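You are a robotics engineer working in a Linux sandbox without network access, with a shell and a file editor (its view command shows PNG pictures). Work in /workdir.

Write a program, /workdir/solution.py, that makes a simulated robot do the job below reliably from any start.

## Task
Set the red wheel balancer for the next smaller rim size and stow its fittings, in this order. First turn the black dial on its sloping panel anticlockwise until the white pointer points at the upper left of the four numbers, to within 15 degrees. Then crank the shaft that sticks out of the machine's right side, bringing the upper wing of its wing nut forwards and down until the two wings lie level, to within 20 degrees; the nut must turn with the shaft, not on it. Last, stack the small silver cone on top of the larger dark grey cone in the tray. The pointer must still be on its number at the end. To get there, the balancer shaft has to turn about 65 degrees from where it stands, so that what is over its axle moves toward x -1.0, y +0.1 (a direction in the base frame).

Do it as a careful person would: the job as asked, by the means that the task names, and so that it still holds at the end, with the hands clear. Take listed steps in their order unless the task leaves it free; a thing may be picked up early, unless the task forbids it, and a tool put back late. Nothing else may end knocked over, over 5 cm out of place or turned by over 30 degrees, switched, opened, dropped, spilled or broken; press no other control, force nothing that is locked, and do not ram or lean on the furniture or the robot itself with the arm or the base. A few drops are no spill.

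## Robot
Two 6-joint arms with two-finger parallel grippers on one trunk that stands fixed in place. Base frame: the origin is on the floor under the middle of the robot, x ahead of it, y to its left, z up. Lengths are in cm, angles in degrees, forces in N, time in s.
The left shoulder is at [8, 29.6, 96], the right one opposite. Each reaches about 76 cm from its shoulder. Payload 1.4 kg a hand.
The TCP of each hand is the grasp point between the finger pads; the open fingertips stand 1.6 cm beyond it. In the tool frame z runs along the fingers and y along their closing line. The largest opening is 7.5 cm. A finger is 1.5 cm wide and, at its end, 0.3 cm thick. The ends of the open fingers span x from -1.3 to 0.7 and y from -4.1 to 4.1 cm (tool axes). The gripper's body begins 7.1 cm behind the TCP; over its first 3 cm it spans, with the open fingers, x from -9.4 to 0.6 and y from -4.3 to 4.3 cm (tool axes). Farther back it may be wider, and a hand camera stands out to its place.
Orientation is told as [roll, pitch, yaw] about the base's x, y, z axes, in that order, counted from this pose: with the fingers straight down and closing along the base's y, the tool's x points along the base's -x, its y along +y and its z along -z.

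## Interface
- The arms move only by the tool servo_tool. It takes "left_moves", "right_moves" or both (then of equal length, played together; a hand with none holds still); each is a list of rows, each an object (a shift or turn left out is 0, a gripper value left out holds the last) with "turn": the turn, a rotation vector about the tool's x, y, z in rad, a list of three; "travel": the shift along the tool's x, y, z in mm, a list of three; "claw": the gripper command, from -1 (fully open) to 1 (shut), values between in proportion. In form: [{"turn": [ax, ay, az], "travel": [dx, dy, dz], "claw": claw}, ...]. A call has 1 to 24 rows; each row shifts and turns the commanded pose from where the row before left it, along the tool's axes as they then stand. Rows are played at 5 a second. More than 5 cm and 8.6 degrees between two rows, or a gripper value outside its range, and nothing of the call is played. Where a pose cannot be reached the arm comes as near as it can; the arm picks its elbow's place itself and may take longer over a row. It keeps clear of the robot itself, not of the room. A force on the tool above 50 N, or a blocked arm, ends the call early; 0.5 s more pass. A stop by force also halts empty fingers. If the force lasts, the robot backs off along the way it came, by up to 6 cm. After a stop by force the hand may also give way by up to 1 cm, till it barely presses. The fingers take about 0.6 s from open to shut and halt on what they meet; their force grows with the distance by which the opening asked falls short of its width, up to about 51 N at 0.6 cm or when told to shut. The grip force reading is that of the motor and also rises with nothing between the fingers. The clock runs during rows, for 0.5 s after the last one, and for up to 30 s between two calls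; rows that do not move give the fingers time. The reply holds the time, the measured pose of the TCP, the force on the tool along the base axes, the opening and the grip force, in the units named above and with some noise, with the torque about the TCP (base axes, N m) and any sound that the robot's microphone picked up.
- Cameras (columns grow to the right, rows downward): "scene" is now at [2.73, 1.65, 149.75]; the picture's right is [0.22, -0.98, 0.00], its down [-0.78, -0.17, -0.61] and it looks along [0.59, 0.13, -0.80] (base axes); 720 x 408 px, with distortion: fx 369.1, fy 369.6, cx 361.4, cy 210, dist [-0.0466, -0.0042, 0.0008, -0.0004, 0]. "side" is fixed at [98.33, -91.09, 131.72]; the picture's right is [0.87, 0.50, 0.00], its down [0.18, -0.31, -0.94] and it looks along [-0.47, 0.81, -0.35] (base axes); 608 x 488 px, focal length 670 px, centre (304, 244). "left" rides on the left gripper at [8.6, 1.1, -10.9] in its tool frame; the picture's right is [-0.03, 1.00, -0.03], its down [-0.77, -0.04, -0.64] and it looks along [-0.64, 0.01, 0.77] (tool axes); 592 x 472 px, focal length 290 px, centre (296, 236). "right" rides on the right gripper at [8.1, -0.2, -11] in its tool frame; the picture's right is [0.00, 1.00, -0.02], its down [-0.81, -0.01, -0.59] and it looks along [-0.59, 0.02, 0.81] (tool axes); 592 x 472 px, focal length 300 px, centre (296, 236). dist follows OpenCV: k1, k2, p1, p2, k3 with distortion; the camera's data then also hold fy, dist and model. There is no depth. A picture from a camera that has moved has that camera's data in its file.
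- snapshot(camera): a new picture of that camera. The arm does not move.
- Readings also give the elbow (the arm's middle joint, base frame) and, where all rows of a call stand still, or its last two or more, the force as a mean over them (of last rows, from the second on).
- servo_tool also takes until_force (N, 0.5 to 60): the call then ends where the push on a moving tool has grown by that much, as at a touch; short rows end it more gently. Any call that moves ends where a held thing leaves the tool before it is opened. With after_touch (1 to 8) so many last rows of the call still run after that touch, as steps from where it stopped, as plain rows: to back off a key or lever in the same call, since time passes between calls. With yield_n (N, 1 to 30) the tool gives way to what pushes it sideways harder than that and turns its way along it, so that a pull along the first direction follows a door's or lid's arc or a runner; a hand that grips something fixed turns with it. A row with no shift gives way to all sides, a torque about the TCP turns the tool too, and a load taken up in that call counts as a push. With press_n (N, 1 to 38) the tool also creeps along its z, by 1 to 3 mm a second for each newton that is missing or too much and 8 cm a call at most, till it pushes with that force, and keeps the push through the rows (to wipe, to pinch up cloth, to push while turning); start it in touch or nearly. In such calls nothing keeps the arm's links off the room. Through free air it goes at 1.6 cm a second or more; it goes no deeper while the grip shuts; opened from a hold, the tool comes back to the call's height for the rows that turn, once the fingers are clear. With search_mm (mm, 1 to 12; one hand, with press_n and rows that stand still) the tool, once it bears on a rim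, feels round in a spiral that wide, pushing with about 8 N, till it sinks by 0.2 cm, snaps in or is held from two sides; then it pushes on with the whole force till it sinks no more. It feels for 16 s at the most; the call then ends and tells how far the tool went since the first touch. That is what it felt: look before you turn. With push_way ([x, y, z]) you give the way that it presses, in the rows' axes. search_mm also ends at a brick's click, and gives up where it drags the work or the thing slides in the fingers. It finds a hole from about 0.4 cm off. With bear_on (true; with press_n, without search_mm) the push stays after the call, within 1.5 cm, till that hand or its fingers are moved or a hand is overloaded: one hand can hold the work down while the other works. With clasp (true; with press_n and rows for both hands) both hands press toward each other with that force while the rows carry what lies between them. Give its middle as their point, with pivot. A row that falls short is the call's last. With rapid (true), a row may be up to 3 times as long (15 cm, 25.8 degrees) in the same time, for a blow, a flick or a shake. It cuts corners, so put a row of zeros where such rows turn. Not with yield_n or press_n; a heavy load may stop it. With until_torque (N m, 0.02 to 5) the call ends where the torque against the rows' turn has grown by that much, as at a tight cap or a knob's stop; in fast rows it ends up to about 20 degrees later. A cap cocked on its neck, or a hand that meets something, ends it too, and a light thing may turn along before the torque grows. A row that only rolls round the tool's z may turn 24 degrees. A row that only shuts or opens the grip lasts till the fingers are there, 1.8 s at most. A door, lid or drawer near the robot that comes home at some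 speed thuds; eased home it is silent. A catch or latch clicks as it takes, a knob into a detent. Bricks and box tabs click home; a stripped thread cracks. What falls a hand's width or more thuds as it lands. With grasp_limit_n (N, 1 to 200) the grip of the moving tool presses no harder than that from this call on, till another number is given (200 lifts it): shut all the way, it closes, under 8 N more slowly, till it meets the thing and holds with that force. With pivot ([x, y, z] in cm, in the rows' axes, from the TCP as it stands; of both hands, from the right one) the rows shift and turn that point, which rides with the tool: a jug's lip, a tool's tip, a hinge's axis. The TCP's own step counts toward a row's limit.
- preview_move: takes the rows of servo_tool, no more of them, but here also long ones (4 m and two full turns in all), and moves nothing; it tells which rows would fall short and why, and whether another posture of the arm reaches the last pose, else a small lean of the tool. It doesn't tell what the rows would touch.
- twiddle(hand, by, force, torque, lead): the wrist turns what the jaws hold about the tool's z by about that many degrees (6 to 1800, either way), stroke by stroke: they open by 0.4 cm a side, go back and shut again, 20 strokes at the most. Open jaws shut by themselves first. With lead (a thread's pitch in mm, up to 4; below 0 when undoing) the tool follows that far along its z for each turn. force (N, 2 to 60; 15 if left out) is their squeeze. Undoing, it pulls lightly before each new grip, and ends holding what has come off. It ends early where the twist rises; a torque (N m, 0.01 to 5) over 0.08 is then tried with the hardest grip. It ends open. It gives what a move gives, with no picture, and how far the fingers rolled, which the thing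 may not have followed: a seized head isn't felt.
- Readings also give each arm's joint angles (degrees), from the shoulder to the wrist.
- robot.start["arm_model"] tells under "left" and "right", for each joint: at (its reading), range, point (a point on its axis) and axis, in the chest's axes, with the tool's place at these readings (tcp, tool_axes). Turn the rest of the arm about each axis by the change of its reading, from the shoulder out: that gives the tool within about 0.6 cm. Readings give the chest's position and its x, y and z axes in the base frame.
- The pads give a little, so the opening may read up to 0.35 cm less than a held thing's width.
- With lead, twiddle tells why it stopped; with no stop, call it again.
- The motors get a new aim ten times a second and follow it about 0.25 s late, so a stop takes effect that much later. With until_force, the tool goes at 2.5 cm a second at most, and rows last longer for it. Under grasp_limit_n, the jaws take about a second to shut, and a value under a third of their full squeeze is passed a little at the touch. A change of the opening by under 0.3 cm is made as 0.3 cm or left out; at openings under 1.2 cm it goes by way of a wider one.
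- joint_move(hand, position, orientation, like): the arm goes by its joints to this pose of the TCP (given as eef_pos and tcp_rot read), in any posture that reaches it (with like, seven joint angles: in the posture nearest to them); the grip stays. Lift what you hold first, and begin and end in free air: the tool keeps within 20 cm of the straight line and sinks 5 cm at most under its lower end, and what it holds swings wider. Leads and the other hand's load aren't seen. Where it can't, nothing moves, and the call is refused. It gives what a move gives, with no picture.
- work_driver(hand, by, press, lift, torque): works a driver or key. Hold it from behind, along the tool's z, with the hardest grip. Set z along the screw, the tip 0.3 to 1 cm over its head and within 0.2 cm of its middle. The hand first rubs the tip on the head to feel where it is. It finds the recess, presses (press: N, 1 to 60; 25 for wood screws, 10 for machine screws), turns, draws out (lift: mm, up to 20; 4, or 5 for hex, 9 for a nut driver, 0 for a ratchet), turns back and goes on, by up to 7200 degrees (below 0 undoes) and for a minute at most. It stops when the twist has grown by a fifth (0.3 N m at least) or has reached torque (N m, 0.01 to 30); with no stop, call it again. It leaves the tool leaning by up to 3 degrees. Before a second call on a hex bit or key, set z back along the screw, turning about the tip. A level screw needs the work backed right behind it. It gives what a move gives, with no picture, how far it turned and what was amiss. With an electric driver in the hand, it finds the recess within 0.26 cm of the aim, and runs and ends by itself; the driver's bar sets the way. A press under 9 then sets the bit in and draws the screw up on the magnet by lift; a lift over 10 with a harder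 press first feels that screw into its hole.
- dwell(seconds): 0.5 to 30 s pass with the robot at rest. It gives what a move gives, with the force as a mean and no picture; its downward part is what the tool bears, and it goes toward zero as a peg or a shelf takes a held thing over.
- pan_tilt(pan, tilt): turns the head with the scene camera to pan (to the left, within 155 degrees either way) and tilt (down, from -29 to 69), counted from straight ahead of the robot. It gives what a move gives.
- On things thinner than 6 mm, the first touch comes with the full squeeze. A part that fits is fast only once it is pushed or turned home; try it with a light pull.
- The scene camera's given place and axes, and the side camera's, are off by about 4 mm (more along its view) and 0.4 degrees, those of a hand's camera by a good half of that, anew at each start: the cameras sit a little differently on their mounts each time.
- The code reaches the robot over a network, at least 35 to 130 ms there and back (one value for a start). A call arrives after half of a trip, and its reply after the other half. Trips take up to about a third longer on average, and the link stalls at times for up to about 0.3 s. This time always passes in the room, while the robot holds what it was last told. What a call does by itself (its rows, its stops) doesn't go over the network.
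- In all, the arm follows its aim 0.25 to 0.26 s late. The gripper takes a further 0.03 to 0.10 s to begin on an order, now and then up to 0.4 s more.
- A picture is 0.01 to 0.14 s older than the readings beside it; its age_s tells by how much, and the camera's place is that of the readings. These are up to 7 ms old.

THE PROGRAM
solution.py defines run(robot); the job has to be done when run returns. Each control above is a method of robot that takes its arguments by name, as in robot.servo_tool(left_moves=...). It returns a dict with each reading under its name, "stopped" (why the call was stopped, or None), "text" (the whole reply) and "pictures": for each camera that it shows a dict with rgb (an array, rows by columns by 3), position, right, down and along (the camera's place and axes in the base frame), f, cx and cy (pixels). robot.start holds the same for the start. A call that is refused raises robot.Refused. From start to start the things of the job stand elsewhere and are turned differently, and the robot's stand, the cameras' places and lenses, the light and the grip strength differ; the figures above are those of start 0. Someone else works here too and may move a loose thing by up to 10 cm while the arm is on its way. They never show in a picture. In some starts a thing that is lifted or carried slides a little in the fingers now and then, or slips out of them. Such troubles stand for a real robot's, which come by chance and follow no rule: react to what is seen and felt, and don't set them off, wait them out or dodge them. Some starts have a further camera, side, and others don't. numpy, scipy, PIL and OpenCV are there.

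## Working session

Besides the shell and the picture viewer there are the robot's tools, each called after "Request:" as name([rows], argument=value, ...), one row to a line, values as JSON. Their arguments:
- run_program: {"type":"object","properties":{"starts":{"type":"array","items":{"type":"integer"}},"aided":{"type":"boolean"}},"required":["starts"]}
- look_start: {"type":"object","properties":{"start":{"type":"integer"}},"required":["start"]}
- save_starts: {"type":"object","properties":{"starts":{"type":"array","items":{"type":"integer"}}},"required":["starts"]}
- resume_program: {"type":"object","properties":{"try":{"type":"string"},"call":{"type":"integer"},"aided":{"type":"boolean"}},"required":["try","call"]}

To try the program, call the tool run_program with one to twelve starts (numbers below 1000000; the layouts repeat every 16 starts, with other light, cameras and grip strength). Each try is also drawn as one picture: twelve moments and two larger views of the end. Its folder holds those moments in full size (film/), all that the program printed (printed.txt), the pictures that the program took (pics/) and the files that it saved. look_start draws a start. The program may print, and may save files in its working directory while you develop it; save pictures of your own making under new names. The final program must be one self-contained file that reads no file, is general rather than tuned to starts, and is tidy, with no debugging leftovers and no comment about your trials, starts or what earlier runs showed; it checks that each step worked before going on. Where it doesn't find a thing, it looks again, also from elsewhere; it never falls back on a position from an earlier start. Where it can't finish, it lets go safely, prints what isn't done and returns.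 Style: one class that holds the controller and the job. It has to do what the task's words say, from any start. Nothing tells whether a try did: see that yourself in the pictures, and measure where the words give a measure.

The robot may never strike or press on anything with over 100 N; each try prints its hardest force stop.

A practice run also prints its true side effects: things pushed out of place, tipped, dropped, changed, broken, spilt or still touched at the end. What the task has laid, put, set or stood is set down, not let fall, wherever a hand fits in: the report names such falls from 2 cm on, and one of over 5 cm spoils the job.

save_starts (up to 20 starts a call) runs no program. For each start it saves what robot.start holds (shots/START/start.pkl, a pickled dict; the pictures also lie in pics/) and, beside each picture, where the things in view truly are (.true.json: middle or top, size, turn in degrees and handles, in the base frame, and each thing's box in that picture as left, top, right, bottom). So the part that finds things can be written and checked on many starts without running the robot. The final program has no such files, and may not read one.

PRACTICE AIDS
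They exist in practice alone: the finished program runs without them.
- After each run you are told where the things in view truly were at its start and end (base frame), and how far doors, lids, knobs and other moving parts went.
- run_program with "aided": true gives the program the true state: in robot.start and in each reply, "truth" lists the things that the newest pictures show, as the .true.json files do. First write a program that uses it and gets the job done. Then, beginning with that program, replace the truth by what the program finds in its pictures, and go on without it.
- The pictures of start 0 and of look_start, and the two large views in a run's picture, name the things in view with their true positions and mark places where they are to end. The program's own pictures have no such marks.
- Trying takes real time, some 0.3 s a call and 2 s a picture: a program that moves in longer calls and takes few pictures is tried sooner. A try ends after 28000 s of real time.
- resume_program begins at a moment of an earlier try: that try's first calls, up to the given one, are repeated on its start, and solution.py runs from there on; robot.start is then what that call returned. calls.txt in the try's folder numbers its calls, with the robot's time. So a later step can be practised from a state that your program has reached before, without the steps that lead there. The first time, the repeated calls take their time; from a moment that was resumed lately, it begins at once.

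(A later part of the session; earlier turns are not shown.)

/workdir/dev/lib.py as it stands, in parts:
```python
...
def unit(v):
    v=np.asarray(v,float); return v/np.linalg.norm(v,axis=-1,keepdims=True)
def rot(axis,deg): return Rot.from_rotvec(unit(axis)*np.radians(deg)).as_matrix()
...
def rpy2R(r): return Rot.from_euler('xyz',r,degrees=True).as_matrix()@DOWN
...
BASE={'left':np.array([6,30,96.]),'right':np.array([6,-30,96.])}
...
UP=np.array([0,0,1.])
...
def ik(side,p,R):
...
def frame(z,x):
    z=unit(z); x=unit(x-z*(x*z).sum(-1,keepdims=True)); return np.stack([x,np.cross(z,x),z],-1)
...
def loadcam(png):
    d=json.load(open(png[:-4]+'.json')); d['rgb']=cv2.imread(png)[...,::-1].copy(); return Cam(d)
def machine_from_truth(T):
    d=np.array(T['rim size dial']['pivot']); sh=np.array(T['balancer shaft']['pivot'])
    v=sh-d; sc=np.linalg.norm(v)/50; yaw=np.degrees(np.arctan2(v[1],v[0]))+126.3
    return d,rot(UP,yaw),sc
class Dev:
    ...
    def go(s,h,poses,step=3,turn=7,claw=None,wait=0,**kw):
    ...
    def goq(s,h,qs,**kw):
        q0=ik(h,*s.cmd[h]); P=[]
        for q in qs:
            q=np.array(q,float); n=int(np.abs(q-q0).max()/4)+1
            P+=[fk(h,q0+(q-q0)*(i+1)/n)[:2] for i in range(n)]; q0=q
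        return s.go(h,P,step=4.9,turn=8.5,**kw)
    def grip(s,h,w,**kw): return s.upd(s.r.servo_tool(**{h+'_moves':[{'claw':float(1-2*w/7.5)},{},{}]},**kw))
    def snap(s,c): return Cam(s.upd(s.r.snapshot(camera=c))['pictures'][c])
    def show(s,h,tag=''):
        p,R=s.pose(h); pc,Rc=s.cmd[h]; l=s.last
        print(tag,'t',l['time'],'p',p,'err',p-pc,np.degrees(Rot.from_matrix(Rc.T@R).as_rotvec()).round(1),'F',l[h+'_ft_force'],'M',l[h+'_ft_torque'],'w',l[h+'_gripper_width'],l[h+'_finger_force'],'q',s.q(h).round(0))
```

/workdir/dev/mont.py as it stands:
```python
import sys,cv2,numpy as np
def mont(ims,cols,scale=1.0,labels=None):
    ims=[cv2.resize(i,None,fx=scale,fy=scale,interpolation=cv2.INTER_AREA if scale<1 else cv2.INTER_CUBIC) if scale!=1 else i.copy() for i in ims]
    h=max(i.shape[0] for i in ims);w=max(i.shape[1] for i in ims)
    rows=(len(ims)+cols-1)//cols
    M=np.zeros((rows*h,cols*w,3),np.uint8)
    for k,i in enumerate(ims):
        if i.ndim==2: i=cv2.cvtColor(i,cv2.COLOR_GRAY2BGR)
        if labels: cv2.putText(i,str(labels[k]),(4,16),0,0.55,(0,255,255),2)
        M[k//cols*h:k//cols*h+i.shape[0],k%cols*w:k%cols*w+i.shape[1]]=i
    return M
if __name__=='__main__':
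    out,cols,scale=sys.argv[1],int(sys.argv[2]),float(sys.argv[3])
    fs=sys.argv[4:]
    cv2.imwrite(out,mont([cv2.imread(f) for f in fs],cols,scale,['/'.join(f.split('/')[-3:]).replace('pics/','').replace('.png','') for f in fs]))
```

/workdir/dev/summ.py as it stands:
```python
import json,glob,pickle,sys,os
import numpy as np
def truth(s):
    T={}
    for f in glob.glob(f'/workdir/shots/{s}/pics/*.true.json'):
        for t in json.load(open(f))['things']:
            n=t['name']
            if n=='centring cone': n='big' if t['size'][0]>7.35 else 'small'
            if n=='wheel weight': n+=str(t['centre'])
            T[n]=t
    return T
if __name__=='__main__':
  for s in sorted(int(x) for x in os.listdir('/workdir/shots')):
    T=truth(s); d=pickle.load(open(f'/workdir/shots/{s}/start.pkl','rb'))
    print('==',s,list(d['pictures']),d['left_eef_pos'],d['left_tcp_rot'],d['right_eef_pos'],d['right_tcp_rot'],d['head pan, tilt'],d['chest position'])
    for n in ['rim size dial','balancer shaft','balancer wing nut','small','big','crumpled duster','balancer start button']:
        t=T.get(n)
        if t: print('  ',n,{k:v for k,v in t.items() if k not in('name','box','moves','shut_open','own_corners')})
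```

View /workdir/view/m1.png

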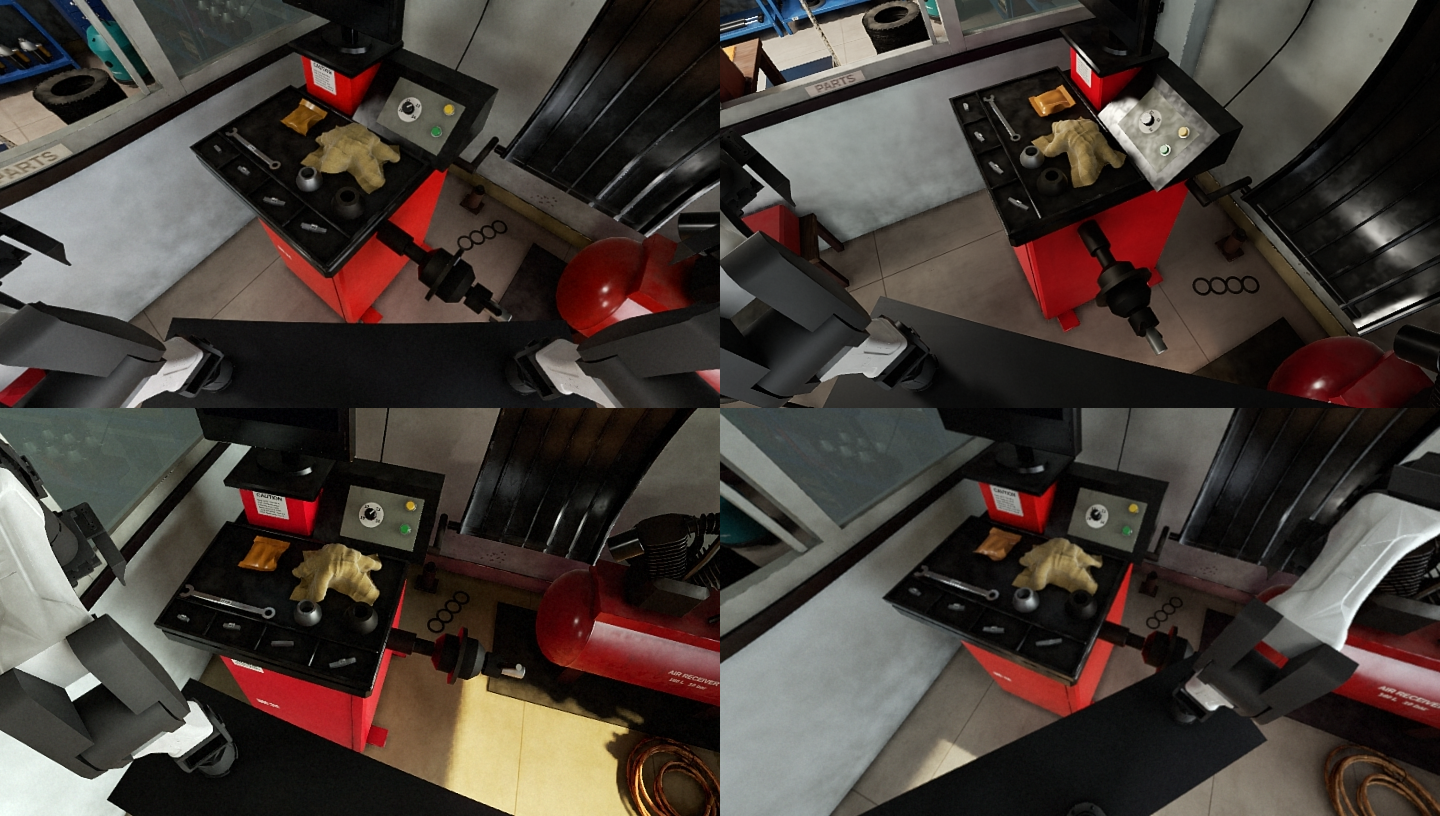

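View /workdir/view/m2.png

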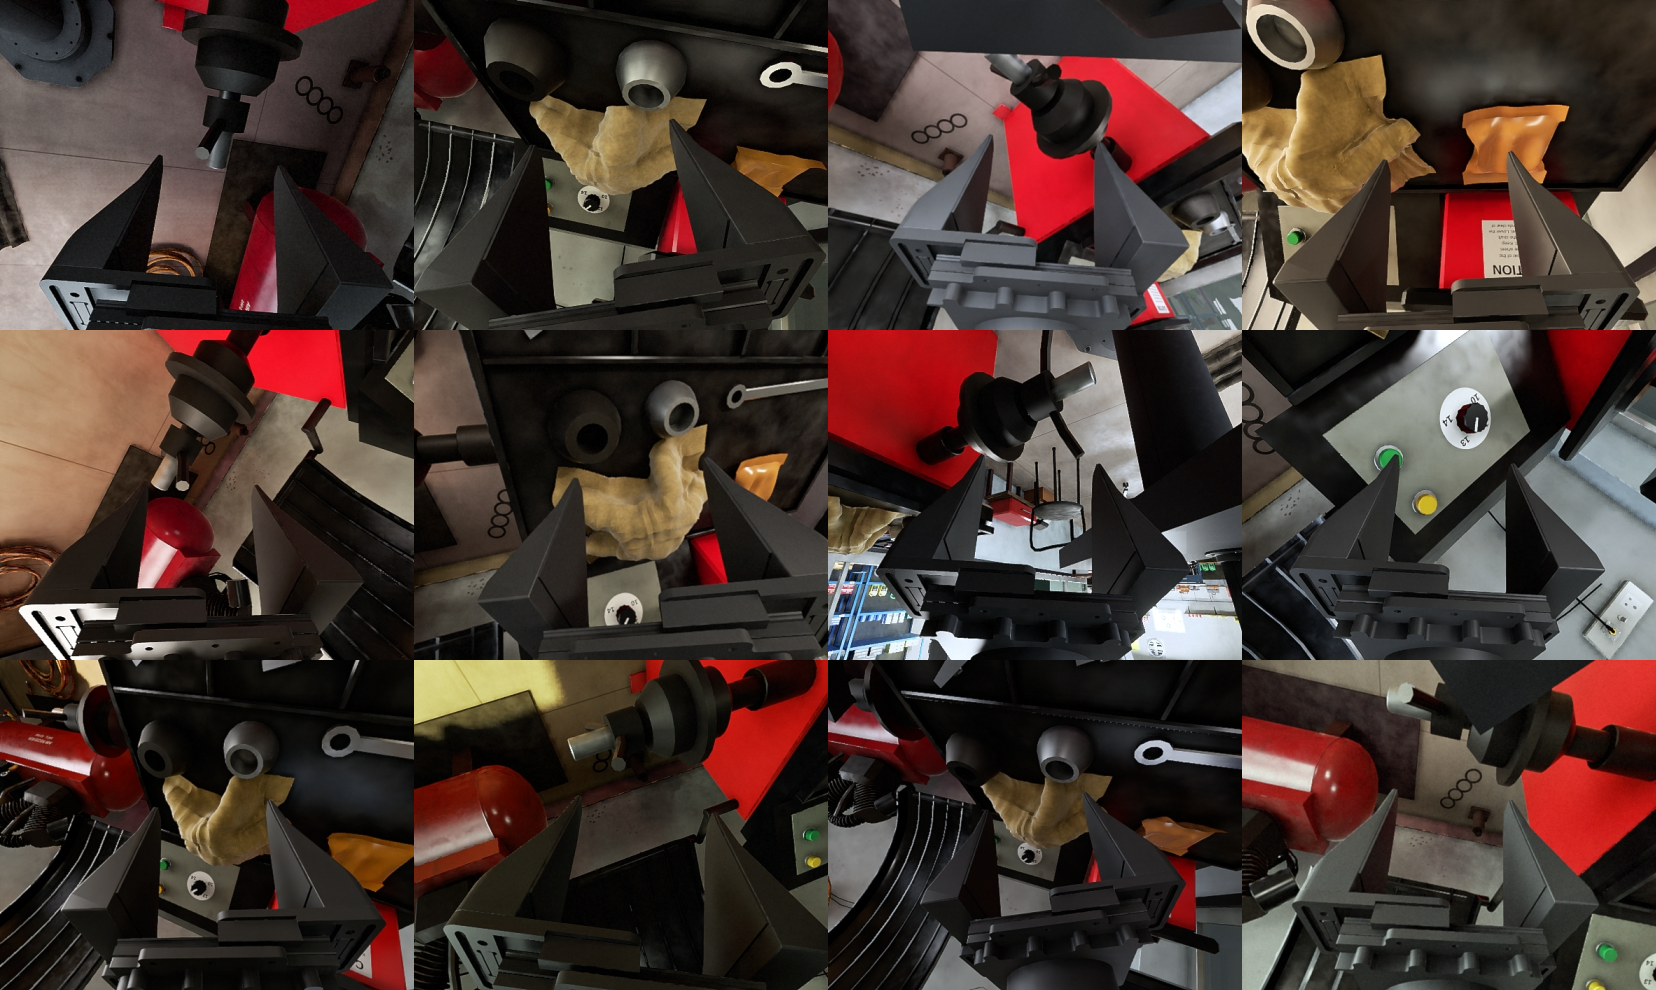

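```bash
cd /workdir; cat > dev/vis.py <<'E'
from lib import *
import itertools
from scipy.spatial import ConvexHull
SL=np.radians(42); U=np.array([np.cos(SL),0,np.sin(SL)]); N=np.array([-np.sin(SL),0,np.cos(SL)])
PANEL=np.array([U,[0,1,0],N]).T
PAINT={'room':(130,125,115),'black':(25,25,25),'red':(190,25,25),'plate':(125,127,115),'white':(225,222,220),'green':(35,150,75),'yellow':(220,175,25),'steel':(150,150,150),'skip':(np.nan,)*3}
def box(x,y,z): return np.array(list(itertools.product(x,y,z)),float)
def drum(prof,n=24):
    a=np.arange(n)*2*np.pi/n; return np.concatenate([np.c_[r*np.cos(a),r*np.sin(a),np.full(n,z)] for z,r in prof])
DIM=dict(bx0=-43,bx1=13.5,by0=-13,by1=35,bz0=-88,cz=-13,cx0=-49,cx1=16,cy0=-15,cy1=44,tx0=-50.5,ty0=-15.5,ty1=44.8,tz=-5.5,tx1=-9.5,
 px0=-6,py0=17,py1=37,pz=8,pz0=-8,qx0=-9.5,qy0=13,qy1=41,kx=7.8,u0=-8.1,u1=7.4,v0=-14.5,v1=8.4,pn=-.1,dr=3.8,kr0=1.75,kr1=1.55,kh=2.6,gu=-2.1,yu=4.9,gv=-10.87,br=1.25,bh=1.5,
 ly0=22,ly1=33,lz0=-5,lz1=5,s0=-21.5,r0=3.2,r1=2.15,s1=-27.6,r2=3.5,s2=-29.6,r3=5.5,s3=-33.7,s4=-34.9,r4=8.7,r5=6.1,s5=-39,s6=-41.3,r6=4.3,s7=-42.8,s8=-47.6,r7=3.2,r8=1.85,s9=-53.7)
import os
if os.path.exists('/workdir/dev/dim.json'): DIM.update(json.load(open('/workdir/dev/dim.json')))
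SH=np.array([[0,0,1],[1,0,0],[0,1,0.]]).T
def shapes(D=DIM):
    g=type('D',(),D); pan=lambda V:V@PANEL.T; sh=lambda pr:drum(pr)@SH.T+[-26.67,0,-21.7]
    t=np.tan(SL); c=(g.pn-.1)/np.cos(SL)
    return [('red',box((g.bx0,g.bx1),(g.by0,g.by1),(g.bz0,g.cz))),('black',box((g.cx0,g.cx1),(g.cy0,g.cy1),(g.cz,g.pz0))),('black',box((g.tx0,g.tx1),(g.ty0,g.ty1),(g.pz0,g.tz))),
     ('black',np.array([(x,y,z) for y in(g.cy0,g.py0) for x,z in(((g.pz0-c)/t,g.pz0),(g.kx,g.kx*t+c),(g.cx1,g.kx*t+c),(g.cx1,g.pz0))])),
     ('red',box((g.px0,11),(g.py0,g.py1),(g.pz0,g.pz))),('black',box((g.qx0,13),(g.qy0,g.qy1),(g.pz,g.pz+2))),('white',box((g.px0-.05,g.px0),(g.ly0,g.ly1),(g.lz0,g.lz1))),
     ('skip',box((-1.5,5),(4,52),(18,55))),
     ('plate',pan(box((g.u0,g.u1),(g.v0,g.v1),(g.pn-.05,g.pn)))),('white',pan(drum([(g.pn,g.dr),(g.pn+.03,g.dr)],32))),('black',pan(drum([(g.pn+.03,g.kr0),(g.kh,g.kr1)]))),
     ('green',pan(drum([(.4,g.br),(g.bh,g.br)])+[g.gu,g.gv,0])),('yellow',pan(drum([(.4,g.br),(g.bh,g.br)])+[g.yu,g.gv,0])),
     ('black',sh([(g.by0,g.r0),(g.s0,g.r0)])),('black',sh([(g.s0,g.r1),(g.s7,g.r1)])),('black',sh([(g.s1,g.r2),(g.s2,g.r3),(g.s3,g.r3)])),('black',sh([(g.s3,g.r4),(g.s4,g.r4)])),
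     ('black',sh([(g.s4,g.r5),(g.s5,g.r5),(g.s6,g.r6)])),('black',sh([(g.s7,g.r7),(g.s8,g.r7)])),('skip',sh([(g.s8,g.r8),(g.s9,g.r8)])),
     ('skip',np.r_[box((-32,-9),(-10,17),(-6.7,-5)),box((-25,-15),(-3,11),(2,2))])]
def hand_shapes(w):
    out=[('skip',box((-9.6,.8),(-5,5),(-9,-6.5)))]
    for s in(-1,1):
        out.append(('skip',np.r_[box((-.9,.9),(s*(w/2-.25),s*(w/2+.6)),(1.9,1.9)),box((-9.6,.9),(s*(w/2-.25),s*(w/2+4.3)),(-7,-5))]))
    return out
_h={}
def solids(shp):
    out=[]
    for m,V in shp:
        H=ConvexHull(V); out.append((np.array(PAINT[m],float),V,H.equations,H.simplices,H.neighbors,np.unique(H.equations.round(5),axis=0)))
    return out
def cast(S,eye,D):
    best=np.full(len(D),np.inf); who=np.full(len(D),-1)
    for k,s in enumerate(S):
        E=s[5]; den=D@E[:,:3].T; t=-(E[:,:3]@eye+E[:,3])/np.where(den==0,1e-12,den)
        a=np.where(den<0,t,0).max(1); b=np.where(den>=0,t,np.inf).min(1); hit=(a<b)&(a<best)&(a>0)
        best[hit]=a[hit]; who[hit]=k
    return who
def outline(S,eye,step):
    P=[];T=[];W=[];K=[];I=[]
    for k,(col,V,E,sim,nb,_) in enumerate(S):
        if np.isnan(col[0]): continue
        front=E[:,:3]@eye+E[:,3]>0
        f,j=np.nonzero(front[:,None]&~front[nb]); ia,ib=sim[f,(j+1)%3],sim[f,(j+2)%3]; a,b=V[ia],V[ib]
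        ang=np.linalg.norm(unit(a-eye)-unit(b-eye),axis=1); cum=np.r_[0,np.cumsum(ang)]
        at=np.arange(step/2,cum[-1],step); e=np.searchsorted(cum,at)-1; fr=((at-cum[e])/ang[e])[:,None]
        p=a[e]+(b-a)[e]*fr; t=unit(b-a)[e]; w=unit(np.cross(t,p-eye)); w*=np.sign(((p-V.mean(0))*w).sum(1))[:,None]
        P.append(p);T.append(t);W.append(w);K.append(np.full(len(p),k));I.append(np.c_[np.full(len(p),k),ia[e],ib[e],fr])
    P,T,W,K,I=map(np.concatenate,(P,T,W,K,I)); D=unit(P-eye)
    cols=np.array([s[0] for s in S]+[PAINT['room']])
    o1,o2=cols[cast(S,eye,D+.0008*W)],cols[cast(S,eye,D+.006*W)]
    C=o1-cols[K]; ok=(cast(S,eye,D-.0008*W)==K)&(np.linalg.norm(C,axis=1)>30)&(o1==o2).all(1)
    return P[ok],T[ok],W[ok],unit(C[ok]),I[ok]
def sample(img,uv):
    u=uv.reshape(-1,uv.shape[-2],2).astype(np.float32)
    return cv2.remap(img,u,None,cv2.INTER_LINEAR,borderMode=cv2.BORDER_REPLICATE).reshape(uv.shape[:-1]+img.shape[2:])
def tone(rgb): return np.sqrt(rgb.astype(np.float32)+6)*16
def normals(pr,P,T,W):
    uv=pr(P); t=unit(pr(P+.05*T)-uv); n=np.stack([t[...,1],-t[...,0]],-1); return uv,n*np.sign(((pr(P+.05*W)-uv)*n).sum(-1))[...,None]
def match(img,uv,n,C,reach):
    k=np.arange(-reach-1,reach+2.); pts=uv[:,None]+k[:,None]*n[:,None]
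    pr=(sample(img,pts)*C[:,None]).sum(-1); g=(pr[:,2:]-pr[:,:-2])/2
    peak=(g[:,1:-1]>=g[:,2:])&(g[:,1:-1]>g[:,:-2]); s=np.where(peak,g[:,1:-1].clip(0)**.5*np.exp(-.7*(k[2:-2]/reach)**2),0)
    i=s.argmax(1)+1; r=np.arange(len(uv)); a,b,c=g[r,i-1],g[r,i],g[r,i+1]
    off=k[1:-1][i]+.5*(a-c)/np.minimum(a-2*b+c,-1e-6)
    h,w=img.shape[:2]; inside=(uv>3).all(1)&(uv<[w-4,h-4]).all(1)
    return np.where(s.max(1)>0,off,0),np.where((s.max(1)>0)&inside,((b-3)/12).clip(0,1),0),inside
def refine(img,proj,x,x0,Ci,edges,reaches=(12,8,5,4,3,3),noise=2.):
    P,T,W,C=edges[:4]
    for reach in reaches:
        uv,n=normals(lambda Q:proj(x,Q),P,T,W); off,w,inside=match(img,uv,n,C,reach)
        J=np.stack([((proj(x+e,P)-uv)*n).sum(1)/1e-3 for e in np.eye(len(x))*1e-3],1); dx=np.zeros(len(x))
        for c in (reach,reach*.7,reach*.5,reach*.5):
            r=off-J@dx; ww=w*(1-(r/c)**2).clip(0)**2/noise**2
            H=J.T@(J*ww[:,None])+Ci; dx=np.linalg.solve(H,J.T@(ww*off)+Ci@(x0-x))
        x=x+dx
    r=off-J@dx
    return x,H,(w*(np.abs(r)<1.3)).sum(),inside.sum(),(uv,n,off,ww,J)
def search(img,proj,x0,cov,edges,rng,n=2500,blurs=(9,6,4,2.5),keep=6):
    P,T,W,C=[e[::max(1,len(edges[0])//250)] for e in edges[:4]]
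    X=rng.multivariate_normal(x0,cov,n)
    uv=proj(x0,P); J=np.stack([(proj(x0+e,P)-uv).ravel()/1e-3 for e in np.eye(len(x0))*1e-3],1); G=J.T@J/len(P)
    for it,b in enumerate(blurs):
        im=cv2.GaussianBlur(img,(0,0),b*.6)
        uv,nn=normals(lambda Q:proj(X,Q),P,T,W); h,w=img.shape[:2]
        g=((sample(im,uv+b*nn)-sample(im,uv-b*nn))*C).sum(-1)
        sc=np.where((uv>0).all(-1)&(uv<[w,h]).all(-1),np.tanh(g/60),.2).mean(1)
        top=[]
        for i in np.argsort(-sc)[:400]:
            if all((X[i]-t)@G@(X[i]-t)>b*b for t in top):
                top.append(X[i])
                if len(top)==(20 if it<len(blurs)-1 else keep): break
        top=np.array(top); X=np.r_[top,np.repeat(top,50,0)+rng.multivariate_normal(0*x0,np.linalg.inv(G*len(x0)/(1.2*b)**2+np.linalg.inv(cov)*3),len(top)*50)]
    return top
def draw(rgb,uv,ok=None):
    im=(255*(rgb[...,::-1]/255.)**.7).astype(np.uint8).copy()
    for i,p in enumerate(uv): cv2.circle(im,(int(p[0]*16),int(p[1]*16)),12,(0,255,0) if ok is None or ok[i] else (255,0,255),-1,cv2.LINE_AA,4)
    return im
TABLE=box((-7.5,15.6),(-43.7,43.7),(78.5,85.4))
def campose_proj(c,mach,piv):
    O,M,s=mach
    def proj(x,P):
        R=Rot.from_rotvec(np.radians(x[...,3:])).as_matrix(); Q=O+s*P@M.T
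        return c.proj((Q-piv-x[...,None,:3])@R+piv)
    return proj
def fit_cam(c,mach,pose=None,w=7.5,sig=(1.2,2.5),x0=np.zeros(6),D=DIM,quick=False):
    O,M,s=mach; toM=lambda V:(V-O)@M/s; piv=c.p if pose is None else pose[0]
    proj=campose_proj(c,mach,piv); img=tone(c.rgb); fine=cv2.GaussianBlur(img,(0,0),.8); cov=np.diag([sig[0]]*3+[sig[1]]*3)**2
    base=solids(shapes(D)+[('skip',toM(TABLE))])
    def edges(x,m=0):
        R=Rot.from_rotvec(np.radians(x[3:])).as_matrix(); tr=lambda V:toM((V-piv)@R.T+piv+x[:3])
        S=base+(solids([(m_,tr(V@pose[1].T+pose[0])) for m_,V in hand_shapes(w)]) if pose is not None else [])
        e=outline(S,tr(c.p),4/c.f[0]); uv=proj(x,e[0]); ok=(uv>-m).all(1)&(uv<np.array(img.shape[1::-1])+m).all(1); return [a[ok] for a in e]
    Ci=np.linalg.inv(cov); x=x0
    if not quick:
        e=edges(x0,30); x=max((refine(fine,proj,t,x0,Ci,e,(8,5,3)) for t in search(img,proj,x0,cov,e,np.random.default_rng(0))),key=lambda r:r[2])[0]
    e=edges(x); r=refine(fine,proj,x,0*x0,Ci,e,(6,4,3,3))
    return r,e,proj,fine
E
cat > dev/t1.py <<'E'
import sys,glob,time; sys.path.insert(0,'/workdir/dev')
from vis import *
from summ import truth
from mont import mont
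ims=[]
for s in (3,9,10):
    mach=machine_from_truth(truth(s)); L=pickle.load(open(f'runs/004_start{s}/log.pkl','rb'))
    items=[(loadcam(sorted(glob.glob(f'runs/004_start{s}/pics/*scene.png'))[2]),None,(.5,.5))]+[(l['cam'],l['pose'],(1.2,2.5)) for l in L[::2] if l['name']!='cone']
    for c,pose,sig in items:
        t=time.time(); r,e,proj,_=fit_cam(c,mach,pose,sig=sig); print(s,r[0],round(r[2]),r[3],round(time.time()-t,1))
        ims.append(draw(c.rgb,proj(r[0],e[0]),r[4][3]>.05)[:,:600])
cv2.imwrite('view/m1.png',mont(ims,3,.9))
E
python3 dev/t1.py
```

```text
3 [-0.27 -0.25  0.08  0.   -0.36  0.32] 273 497 0.5
3 [-0.03  0.7   0.17  0.29  2.52 -2.64] 152 235 0.4
3 [ 0.22 -0.88 -0.86  1.16  4.33 -1.95] 227 431 0.8
9 [-0.28  0.2   0.03  0.05  0.01  0.2 ] 223 455 0.4
9 [ 0.32  0.63 -0.47 -1.77  0.06  2.65] 118 172 0.3
9 [ 0.09  0.02 -0.95 -2.23  3.56  1.54] 224 422 0.7
10 [-0.17  0.16  0.14  0.22  0.02 -0.11] 278 497 0.5
10 [-0.12  0.37  0.05  1.09  4.4  -0.39] 278 468 0.4
10 [-0.55  0.45  1.02  0.92 -1.41 -2.05] 138 236 0.4
```

View /workdir/view/m1.png

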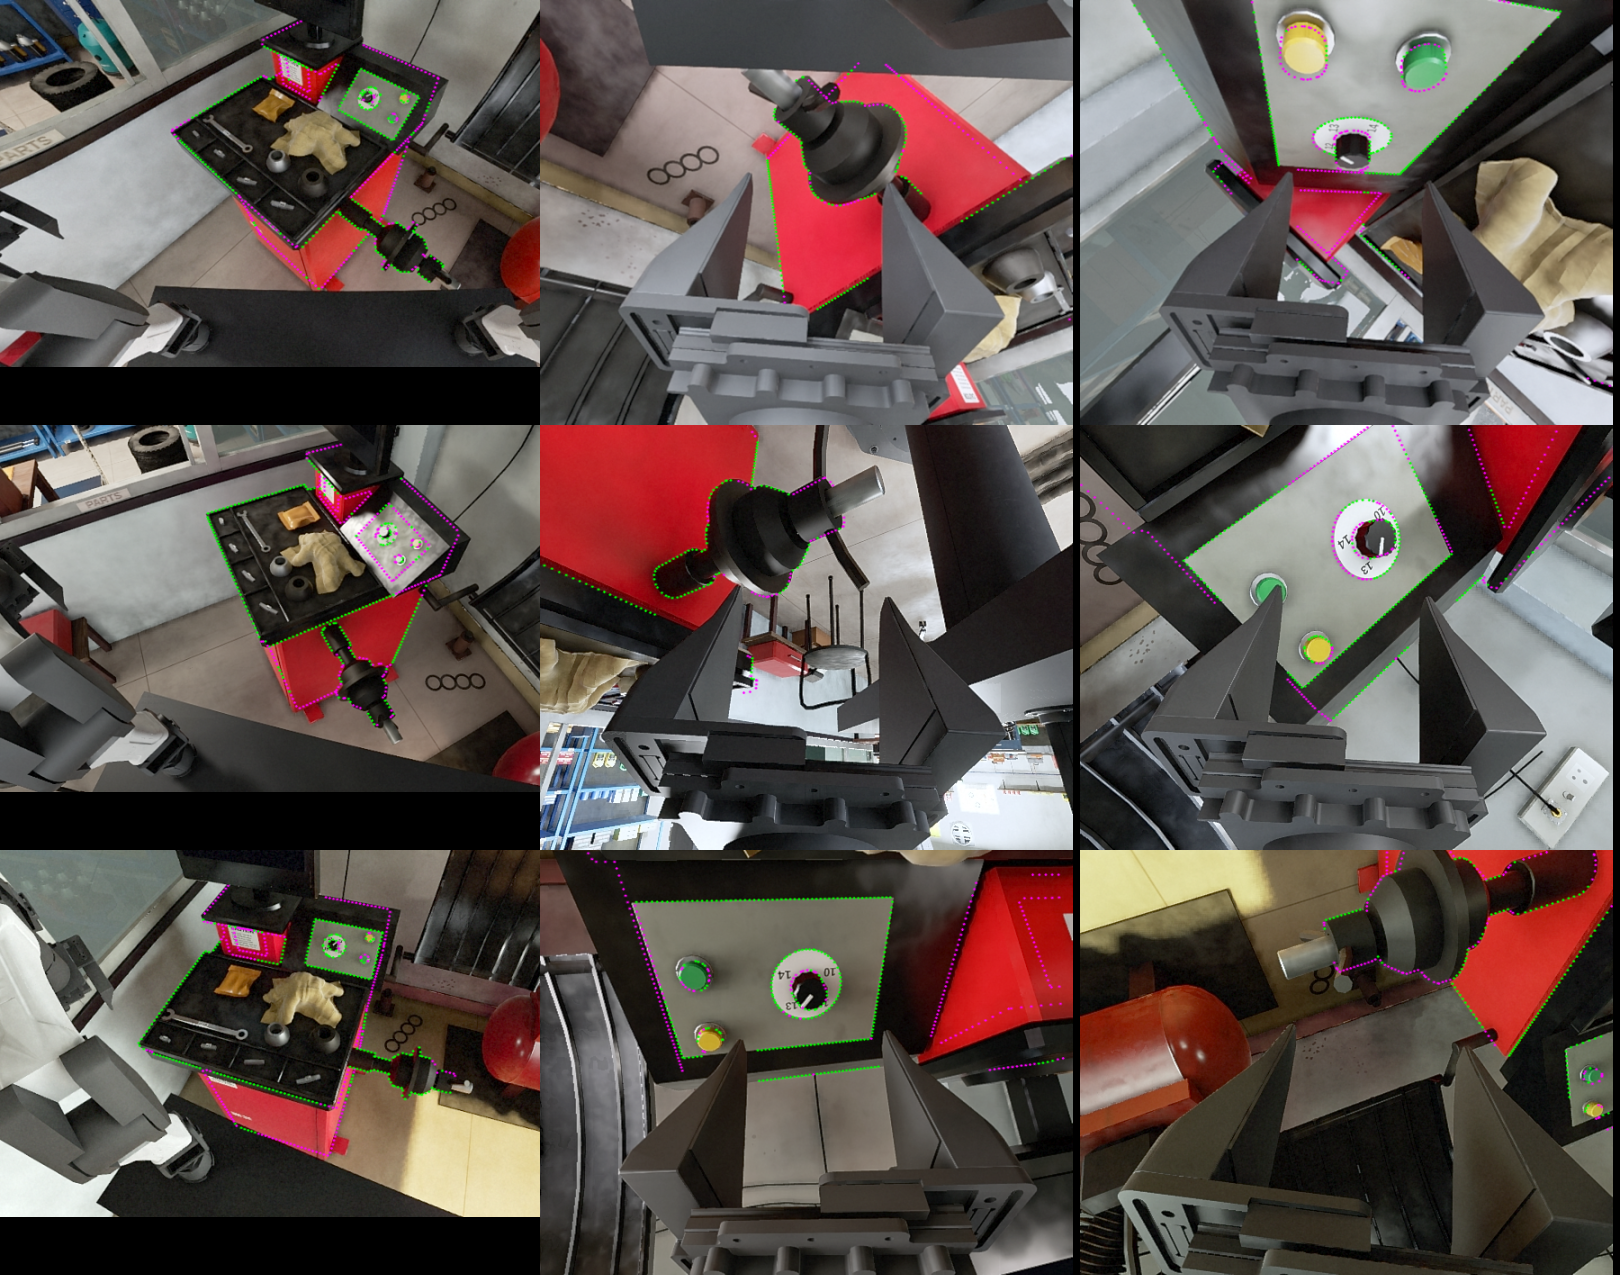

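```bash
cd /workdir; cat > dev/ba.py <<'E'
import sys,glob,time; sys.path.insert(0,'/workdir/dev')
from vis import *
from summ import truth
from mont import mont
items=[]
for s in range(20):
    mach=machine_from_truth(truth(s)); d=pickle.load(open(f'shots/{s}/start.pkl','rb'))
    for k in('scene','side'): items.append([Cam(d['pictures'][k]),mach,None,(.4,.35),None])
for s in (2,3,5,9,10,14):
    mach=machine_from_truth(truth(s)); L=pickle.load(open(f'runs/004_start{s}/log.pkl','rb'))
    items+=[[loadcam(f),mach,None,(.4,.35),None] for f in sorted(glob.glob(f'runs/004_start{s}/pics/*scene.png'))[1:]]+[[l['cam'],mach,l['pose'],(1.2,2.5),None] for l in L]
mach=machine_from_truth(truth(0)); d=pickle.load(open('shots/0/start.pkl','rb')); c0=Cam(d['pictures']['left']); R0=rpy2R(d['left_tcp_rot']); p0=np.array(d['left_eef_pos'])
for f in sorted(glob.glob('runs/003_start0/pics/*left.png'))+['runs/002_start0/pics/048_left.png']:
    c=loadcam(f); A=c.R@c0.R.T; items.append([c,mach,(c.p+A@(p0-c0.p),A@R0),(1.2,2.5),None])
D=dict(DIM)
if len(sys.argv)>1: D.update(eval(sys.argv[1]))
names=list(D)
for it,reach in enumerate((10,8,6,5,4,3,3)):
    A=np.eye(len(names))*.5; b=np.zeros(len(names)); V0=[V for _,V in shapes(D)]
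    dV=[np.stack([(shp[k][1]-V0[k])/.01 for shp in SHP],0) for SHP in [[shapes({**D,n:D[n]+.01}) for n in names]] for k in range(len(V0))]
    tot=[0,0]
    for I in items:
        c,mach,pose,sig,x=I; full=x is None or it==3
        r,e,proj,fine=fit_cam(c,mach,pose,sig=sig,D=D,x0=np.zeros(6) if full else x,quick=not full); x=I[4]=r[0]; tot[0]+=r[2];tot[1]+=r[3]
        uv,n,_,_,J=r[4]; uv,n=normals(lambda Q:proj(x,Q),*e[:3]); off,w,_=match(fine,uv,n,e[3],reach); w=w*(1-(off/reach)**2).clip(0)**2/4
        G=np.stack([((proj(x,e[0]+d_*1e-3)-uv)*n).sum(1)/1e-3 for d_ in np.eye(3)],1); K=np.zeros((len(uv),len(names)))
        for k in set(e[4][:,0].astype(int)):
            m=e[4][:,0]==k; ia,ib=e[4][m,1].astype(int),e[4][m,2].astype(int); fr=e[4][m,3][None,:,None]
            K[m]=((dV[k][:,ia]*(1-fr)+dV[k][:,ib]*fr)*G[m]).sum(-1).T
        Ci=np.diag(1/np.array([sig[0]]*3+[sig[1]]*3)**2); H=J.T@(J*w[:,None])+Ci; B=K.T@(J*w[:,None])
        A+=K.T@(K*w[:,None])-B@np.linalg.solve(H,B.T); b+=K.T@(w*off)-B@np.linalg.solve(H,J.T@(w*off)-Ci@x)
    dd=np.linalg.solve(A,b)
    for n,v in zip(names,dd): D[n]+=v
    print(it,round(tot[0]/tot[1],3),np.abs(dd).max().round(2))
sd=np.sqrt(np.diag(np.linalg.inv(A)))
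print(' '.join(f'{n}={D[n]:.2f}'+('?' if s>.2 else '') for n,s in zip(names,sd))); json.dump(D,open('dev/dim.json','w'))
X=np.array([I[4] for I in items[:40]]); print(X[::2].mean(0),X[::2].std(0),X[1::2].mean(0),X[1::2].std(0))
ims=[]
for I in [items[i] for i in (1,29,-1,-4)]+[I for I in items[40:] if I[2] is None][5:10:4]:
    c,mach,pose,sig,x=I; r,e,proj,_=fit_cam(c,mach,pose,sig=sig,D=D,x0=x,quick=True); ims.append(draw(c.rgb,proj(r[0],e[0]),r[4][3]>.05)[:,:608])
cv2.imwrite('view/m1.png',mont(ims,3,.9))
E
time python3 dev/ba.py "dict(bx0=-46.5,by1=30,px0=-7.5,ly0=24,ly1=35,lz0=-4,lz1=6,pz=9.5,pz0=-8)"
```

```text
0 0.548 4.53
1 0.691 2.55
2 0.73 0.63
3 0.754 0.24
4 0.766 0.19
5 0.768 0.15
6 0.77 0.05
bx0=-44.71 bx1=14.22 by0=-12.35 by1=35.97 bz0=-94.93? cz=-13.21 cx0=-50.36 cx1=16.58 cy0=-14.40 cy1=43.56 tx0=-50.38 ty0=-14.52 ty1=45.32 tz=-6.07 tx1=-9.23 px0=-7.14 py0=17.16 py1=38.59 pz=8.87 pz0=-7.38 qx0=-9.89 qy0=13.65 qy1=41.02 kx=8.26 u0=-7.95 u1=7.49 v0=-14.58 v1=8.22 pn=-0.18 dr=3.73 kr0=1.54 kr1=1.70 kh=2.09 gu=-2.11 yu=4.82 gv=-10.86 br=1.20 bh=1.31 ly0=23.58 ly1=34.11 lz0=-2.04 lz1=6.93 s0=-21.63 r0=3.24 r1=2.16 s1=-27.68 r2=3.07 s2=-29.66 r3=5.58 s3=-33.97 s4=-35.33 r4=8.70 r5=6.13 s5=-39.11 s6=-41.70 r6=4.09 s7=-42.89 s8=-47.48 r7=3.46 r8=1.85? s9=-53.70?
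[ 0.23  0.19 -0.18  0.07 -0.01 -0.14] [0.3  0.22 0.29 0.18 0.17 0.23] [-0.07  0.15 -0.02 -0.01  0.01 -0.11] [0.21 0.25 0.21 0.13 0.16 0.19]
real	1m35.470s
user	1m58.001s
sys	0m5.143s
```

View /workdir/view/m1.png

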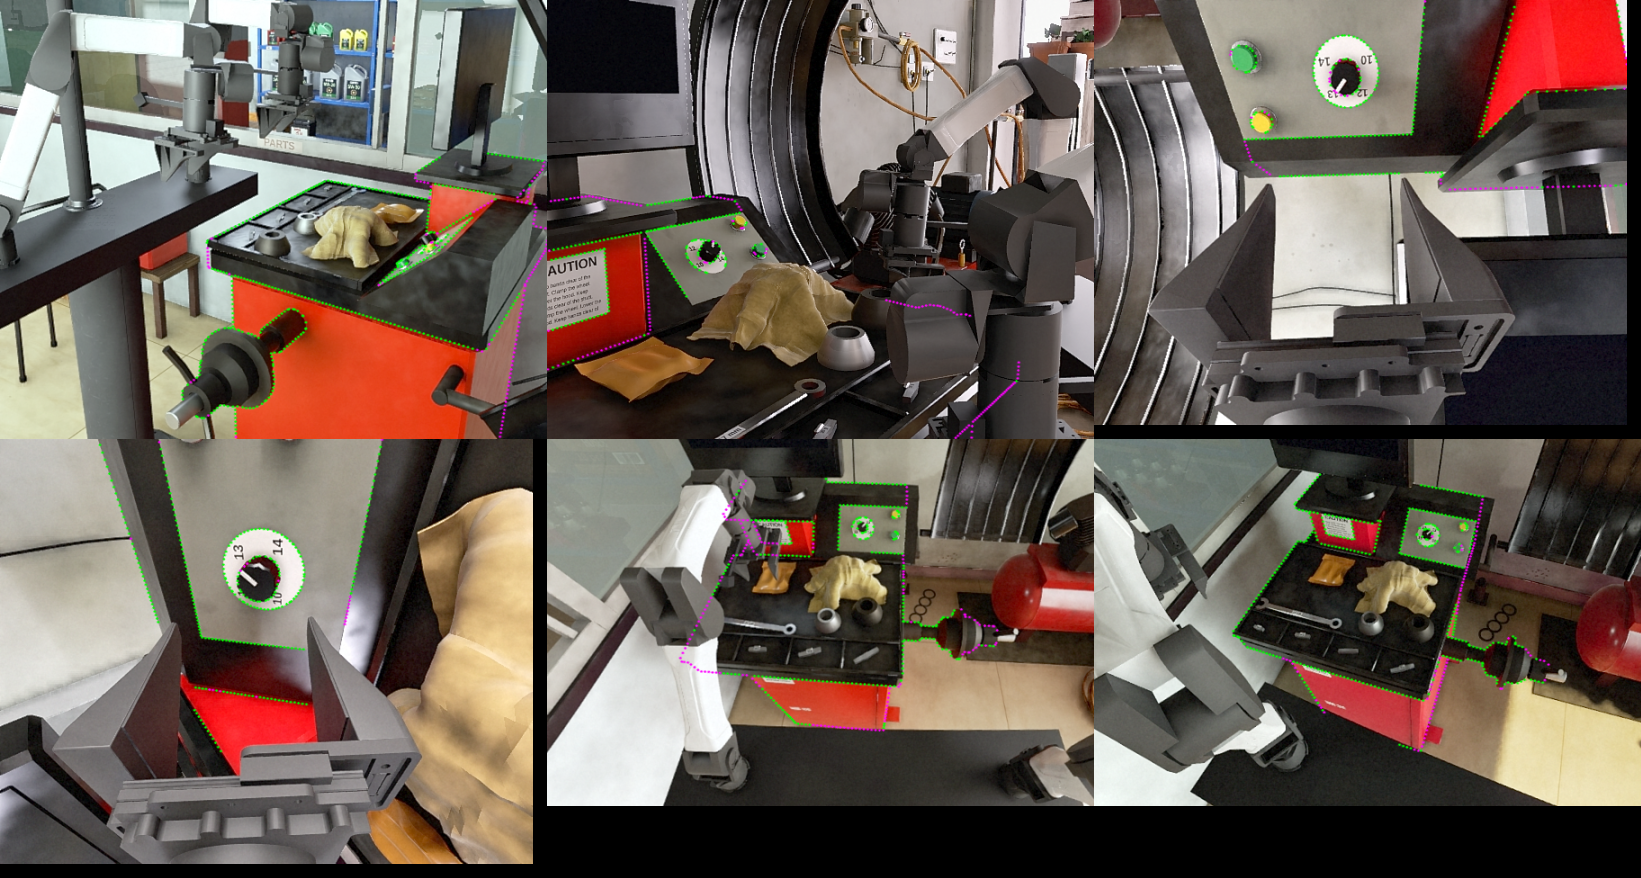

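```bash
cd /workdir; cat > dev/t2.py <<'E'
import sys,glob,time; sys.path.insert(0,'/workdir/dev')
from vis import *
from summ import truth
def jac(h,q):
    p,R,_=fk(h,q); P,Rs,_=fk(h,q+np.eye(6)*.01)
    return np.c_[P-p,np.degrees(Rot.from_matrix(Rs@R.T).as_rotvec())].T/.01
np.set_printoptions(precision=1)
if __name__=='__main__':
  for s in (2,3,9,10,14):
    mach=machine_from_truth(truth(s)); L=pickle.load(open(f'runs/004_start{s}/log.pkl','rb'))
    for l in L:
        r,e,proj,_=fit_cam(l['cam'],mach,l['pose']); J=jac(l['h'],l['q'])
        if r[2]<90: continue
        H=J.T@r[1]@J; dq=np.linalg.solve(H+np.eye(6)/9,J.T@r[1]@r[0])
        print(s,l['h'][0],l['name'][0],l['q'].round().astype(int),'x',r[0],'dq',dq,round(r[2]),r[3])
E
python3 dev/t2.py
```

```text
2 l c [ 31 -10 112  50 -32 -35] x [-0.2  0.4  0.   2.3 -1.  -1.6] dq [ 0.3 -0.5  0.1 -0.3  0.4  2.7] 218 248
2 l c [ 31  -3 102  58 -33 -22] x [ 0.1  0.8  0.1  1.9 -0.9 -2.4] dq [ 0.3  0.3 -0.5 -0.2  0.1  3.2] 153 188
2 r s [ 5 23 77 64 16 82] x [-0.2 -0.5 -1.1  0.3  5.5 -5.4] dq [-0.7  0.8  0.9  1.9 -0.4  4.9] 132 149
2 r s [ -4  26  77  64  28 108] x [ 0.4  0.1 -0.9  0.4  7.7 -4.9] dq [ 0.7  3.8 -4.9  5.8 -1.3  6.1] 149 164
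3 l c [ -3  24  70  69 -31  20] x [-1.4 -0.2 -1.7  0.6 -0.6  2.7] dq [-0.3 -2.4  5.5 -4.   1.6 -1.9] 139 180
3 l c [-43   6 101  44  27  63] x [ 0.5 -0.5 -0.9  0.6 -0.7  0.9] dq [-0.5  2.1  0.  -1.8  1.4 -0.9] 135 157
3 r s [-26 -22 124  78  15 -30] x [-0.2  0.5  0.2  0.4  2.3 -2.6] dq [ 1.1  0.8 -0.7  1.1 -0.6  3.9] 201 230
3 r s [ -6 -27 125  77   6 -45] x [-0.1  0.1  0.4 -0.4  2.6 -2.5] dq [ 0.9  2.2 -1.9  1.8 -1.   3.2] 216 246
3 r d [ 17  40  52  38  -1 -58] x [ 0.  -0.7 -1.   0.1  2.9 -1.9] dq [-0.6  2.6 -4.1  4.3 -0.3  1.5] 294 432
3 r d [ 19  45  44  42  -8 -50] x [ 0.  -0.7 -0.9  0.1  2.8 -1.9] dq [-0.6  3.1 -5.2  4.8 -0.3  1.6] 299 436
9 l c [-18  56  34  79  18  25] x [ 0.1  0.2 -0.2 -0.4  1.3  3.3] dq [ 0.8  1.  -1.   1.1 -0.7 -2.8] 102 107
9 l c [-8 41 58 65 -1 62] x [-0.6 -0.3  0.4  0.4  1.8  4.1] dq [-0.6  1.1 -2.8  3.3  1.2 -4.6] 135 181
9 r s [ 11   7 125  45  26 -80] x [ 0.5 -0.1 -0.2 -1.   0.8  2.5] dq [ 0.2  2.4 -2.4  2.1 -0.7 -2.7] 150 173
9 r s [ 32  22  97  64   9 -84] x [ 0.9 -0.6 -0.4 -0.4  1.6  2.7] dq [-1.6  2.3 -2.3  2.1  0.2 -4.3] 180 197
9 r d [ 27  56  50  27 -16  94] x [-0.  -0.  -1.5 -3.9  1.9  1.9] dq [ 0.1  3.3 -4.9  4.1 -0.5 -3.3] 321 410
9 r d [ 32  65  34  34 -30  78] x [-0.1 -0.5 -2.1 -6.4  0.6  1.8] dq [ 0.4  1.9 -0.1 -0.6 -2.5 -5.5] 292 419
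10 l c [ 18  16  99  56 -24   5] x [-0.   0.   0.3 -0.8  2.  -0.4] dq [ 0.1  0.7 -1.   2.1 -0.3  0.2] 98 129
10 l c [  5  28  78  72 -10   5] x [-0.  -0.3  0.4  0.9  2.  -0. ] dq [-1.   0.2 -1.   2.   1.1 -1.2] 95 135
10 l d [ -9  48  56  35  21 -18] x [-0.1  0.6 -0.4  0.8  2.6 -1.2] dq [ 0.7  1.9 -3.4  3.5 -0.9  1.9] 320 365
10 l d [ -7  49  53  38  17 -20] x [-0.1  0.3 -0.5  0.8  2.5 -1.4] dq [ 0.4  2.1 -3.7  3.5 -0.7  1.8] 324 354
10 r s [  4  19 116  21  19  16] x [-0.5  0.2  0.6  1.9 -1.3 -2.1] dq [-0.3 -2.8  3.3 -2.7  0.9  2.5] 184 237
10 r s [ 14  24 103  34   7   1] x [-0.5  0.3  0.4  1.9 -1.  -2.5] dq [-0.1 -1.9  1.9 -1.4  0.8  2.8] 170 203
14 l c [-48  39  43  71   5  16] x [ 0.7  0.8 -0.1  2.9 -0.1 -2.4] dq [ 0.6  1.5 -2.2  2.2  0.5  3.6] 177 227
14 r s [-44 -17 118  79  -8  -2] x [-0.7 -1.   0.5 -3.1 -5.9 -2.6] dq [-5.4 -5.1  1.2 -2.8  1.8 -2.9] 158 165
14 r s [-34 -34 129  77 -12 -19] x [-0.6 -0.6  0.8 -2.5 -6.3 -2.4] dq [-5.5 -6.   0.1 -1.2  1.8 -2.9] 139 156
14 r d [-8 18 84 29 -2 40] x [-1.4 -0.4  2.   1.8 -5.9 -0.5] dq [-1.6 -7.1  8.4 -6.7  2.5  1.3] 273 364
14 r d [-13  23  76  36   8  51] x [-1.4 -0.4  2.1  1.2 -5.8 -0.4] dq [-1.6 -7.3  9.  -7.1  2.6  1. ] 326 386
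```

```bash
cd /workdir; cat > dev/t3.py <<'E'
import sys,glob,time; sys.path.insert(0,'/workdir/dev')
from vis import *
from summ import truth
np.set_printoptions(precision=1)
for s in (2,3,9,10,14):
    mach=machine_from_truth(truth(s)); L=pickle.load(open(f'runs/004_start{s}/log.pkl','rb'))
    for l in L:
        r,e,proj,_=fit_cam(l['cam'],mach,l['pose']); R=l['pose'][1]
        if r[2]>130: print(s,l['h'][0],l['name'][0],R.T@r[0][:3],R.T@r[0][3:],end=' | ')
    print()
E
python3 dev/t3.py
cat > solution.py <<'E'
import sys; sys.path.insert(0,'/workdir/dev')
from plan import *
import vis
from summ import truth
import os
def run(robot):
    d=Dev(robot); st=int(os.getcwd().split('start')[-1]); mach=O,M,s=machine_from_truth(truth(st%16)); h='right'
    p,R=d.pose(h); r=unit([*(p-BASE[h])[:2],0]); d.goq(h,[ik(h,np.array([p[0],p[1],106]),rot(np.cross(r,UP),25)@R)])
    err=[np.zeros(3),np.eye(3)]
    def look():
        c=d.snap(h); r=vis.fit_cam(c,mach,d.pose(h),d.last[h+'_gripper_width'])[0]; R=d.pose(h)[1]
        err[0]=r[0][:3]; err[1]=Rot.from_rotvec(np.radians(R.T@r[0][3:])).as_matrix(); print('look',r[0][:3],R.T@r[0][3:],round(r[2]),r[3])
    n=M@N
    def pose(back,roll,off=(0,0,0)):
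        R=frame(-n,-UP)@rot([0,0,1],roll); return O+n*back-err[0]+off,R@err[1].T
    dial=lambda t:print(t,'dial',d.T['rim size dial']['now'],'M',round(-np.dot(d.last[h+'_ft_torque'],n),2),'w',d.last[h+'_gripper_width'],d.last[h+'_finger_force'])
    d.goq(h,[ik(h,*pose(14,40))],claw=-.5,wait=1); look()
    d.go(h,[pose(6,40)],wait=1); look()
    d.go(h,[pose(2.3,40)],step=1,wait=1); look(); d.show(h)
    d.grip(h,0,grasp_limit_n=15); dial('shut'); look()
    a=40
    for da in (15,15,15,15,15):
        a-=da; d.go(h,[pose(2.3,a)],turn=4,wait=2); dial(a); d.grip(h,5); dial('open'); d.grip(h,0)
    look()
    for ax in np.eye(3):
        for k in(-1,1): d.go(h,[pose(2.3,a,ax*k*.8)],wait=2); d.show(h,ax*k)
    d.go(h,[pose(2.3,a)]); d.grip(h,5); d.go(h,[pose(8,a)]); look()
E
```

```text
2 l c [-0.3  0.3 -0.3] [-0.1 -0.8  2.9] | 2 l c [-0.7  0.4 -0.3] [-0.1 -0.   3.2] | 2 r s [-0.7 -0.6  0.8] [ 3.8 -0.3  6.7] | 2 r s [-0.3  0.3  0.9] [ 4.  -2.5  7.9] | 
3 l c [ 1.8 -0.3  1.2] [-1.9 -1.1 -1.7] | 3 l c [-0.6 -0.1  1. ] [-0.5  1.2 -0.4] | 3 r s [ 0.1  0.5 -0.1] [-0.2  1.6  3.1] | 3 r s [-0.   0.2 -0.4] [-0.9  2.3  2.6] | 3 r d [1.  0.4 0.5] [-1.9  2.2  1.9] | 3 r d [1.  0.2 0.5] [-1.7  2.4  1.6] | 
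9 l c [-0.1 -0.5 -0.5] [ 1.1  1.9 -4. ] | 9 r s [ 0.2 -0.5  0.1] [-1.8  1.1 -1.9] | 9 r s [ 1.  -0.5  0.2] [-2.  -0.1 -2.4] | 9 r d [ 0.2 -1.1  1. ] [ 2.4 -0.6 -4.1] | 9 r d [ 0.6 -1.6  1.2] [ 1.3 -2.  -6.3] | 
10 l d [0.2 0.6 0.4] [-0.2  2.1  2.1] | 10 l d [0.3 0.3 0.3] [-0.2  2.1  2.1] | 10 r s [ 0.3  0.4 -0.6] [-1.4 -1.9  2. ] | 10 r s [ 0.2  0.5 -0.4] [-0.7 -1.8  2.6] | 
14 l c [0.4 1.  0.1] [-0.2  1.9  3.3] | 14 r s [-0.2 -1.3 -0.3] [-1.6 -6.1  3.5] | 14 r s [ 0.4 -0.9 -0.6] [ 0.8 -6.   4. ] | 14 r d [-1.  -0.2 -2.3] [-4.5 -3.4  2.5] | 14 r d [-0.6  0.3 -2.5] [-5.3 -2.4  1.3] | 
```

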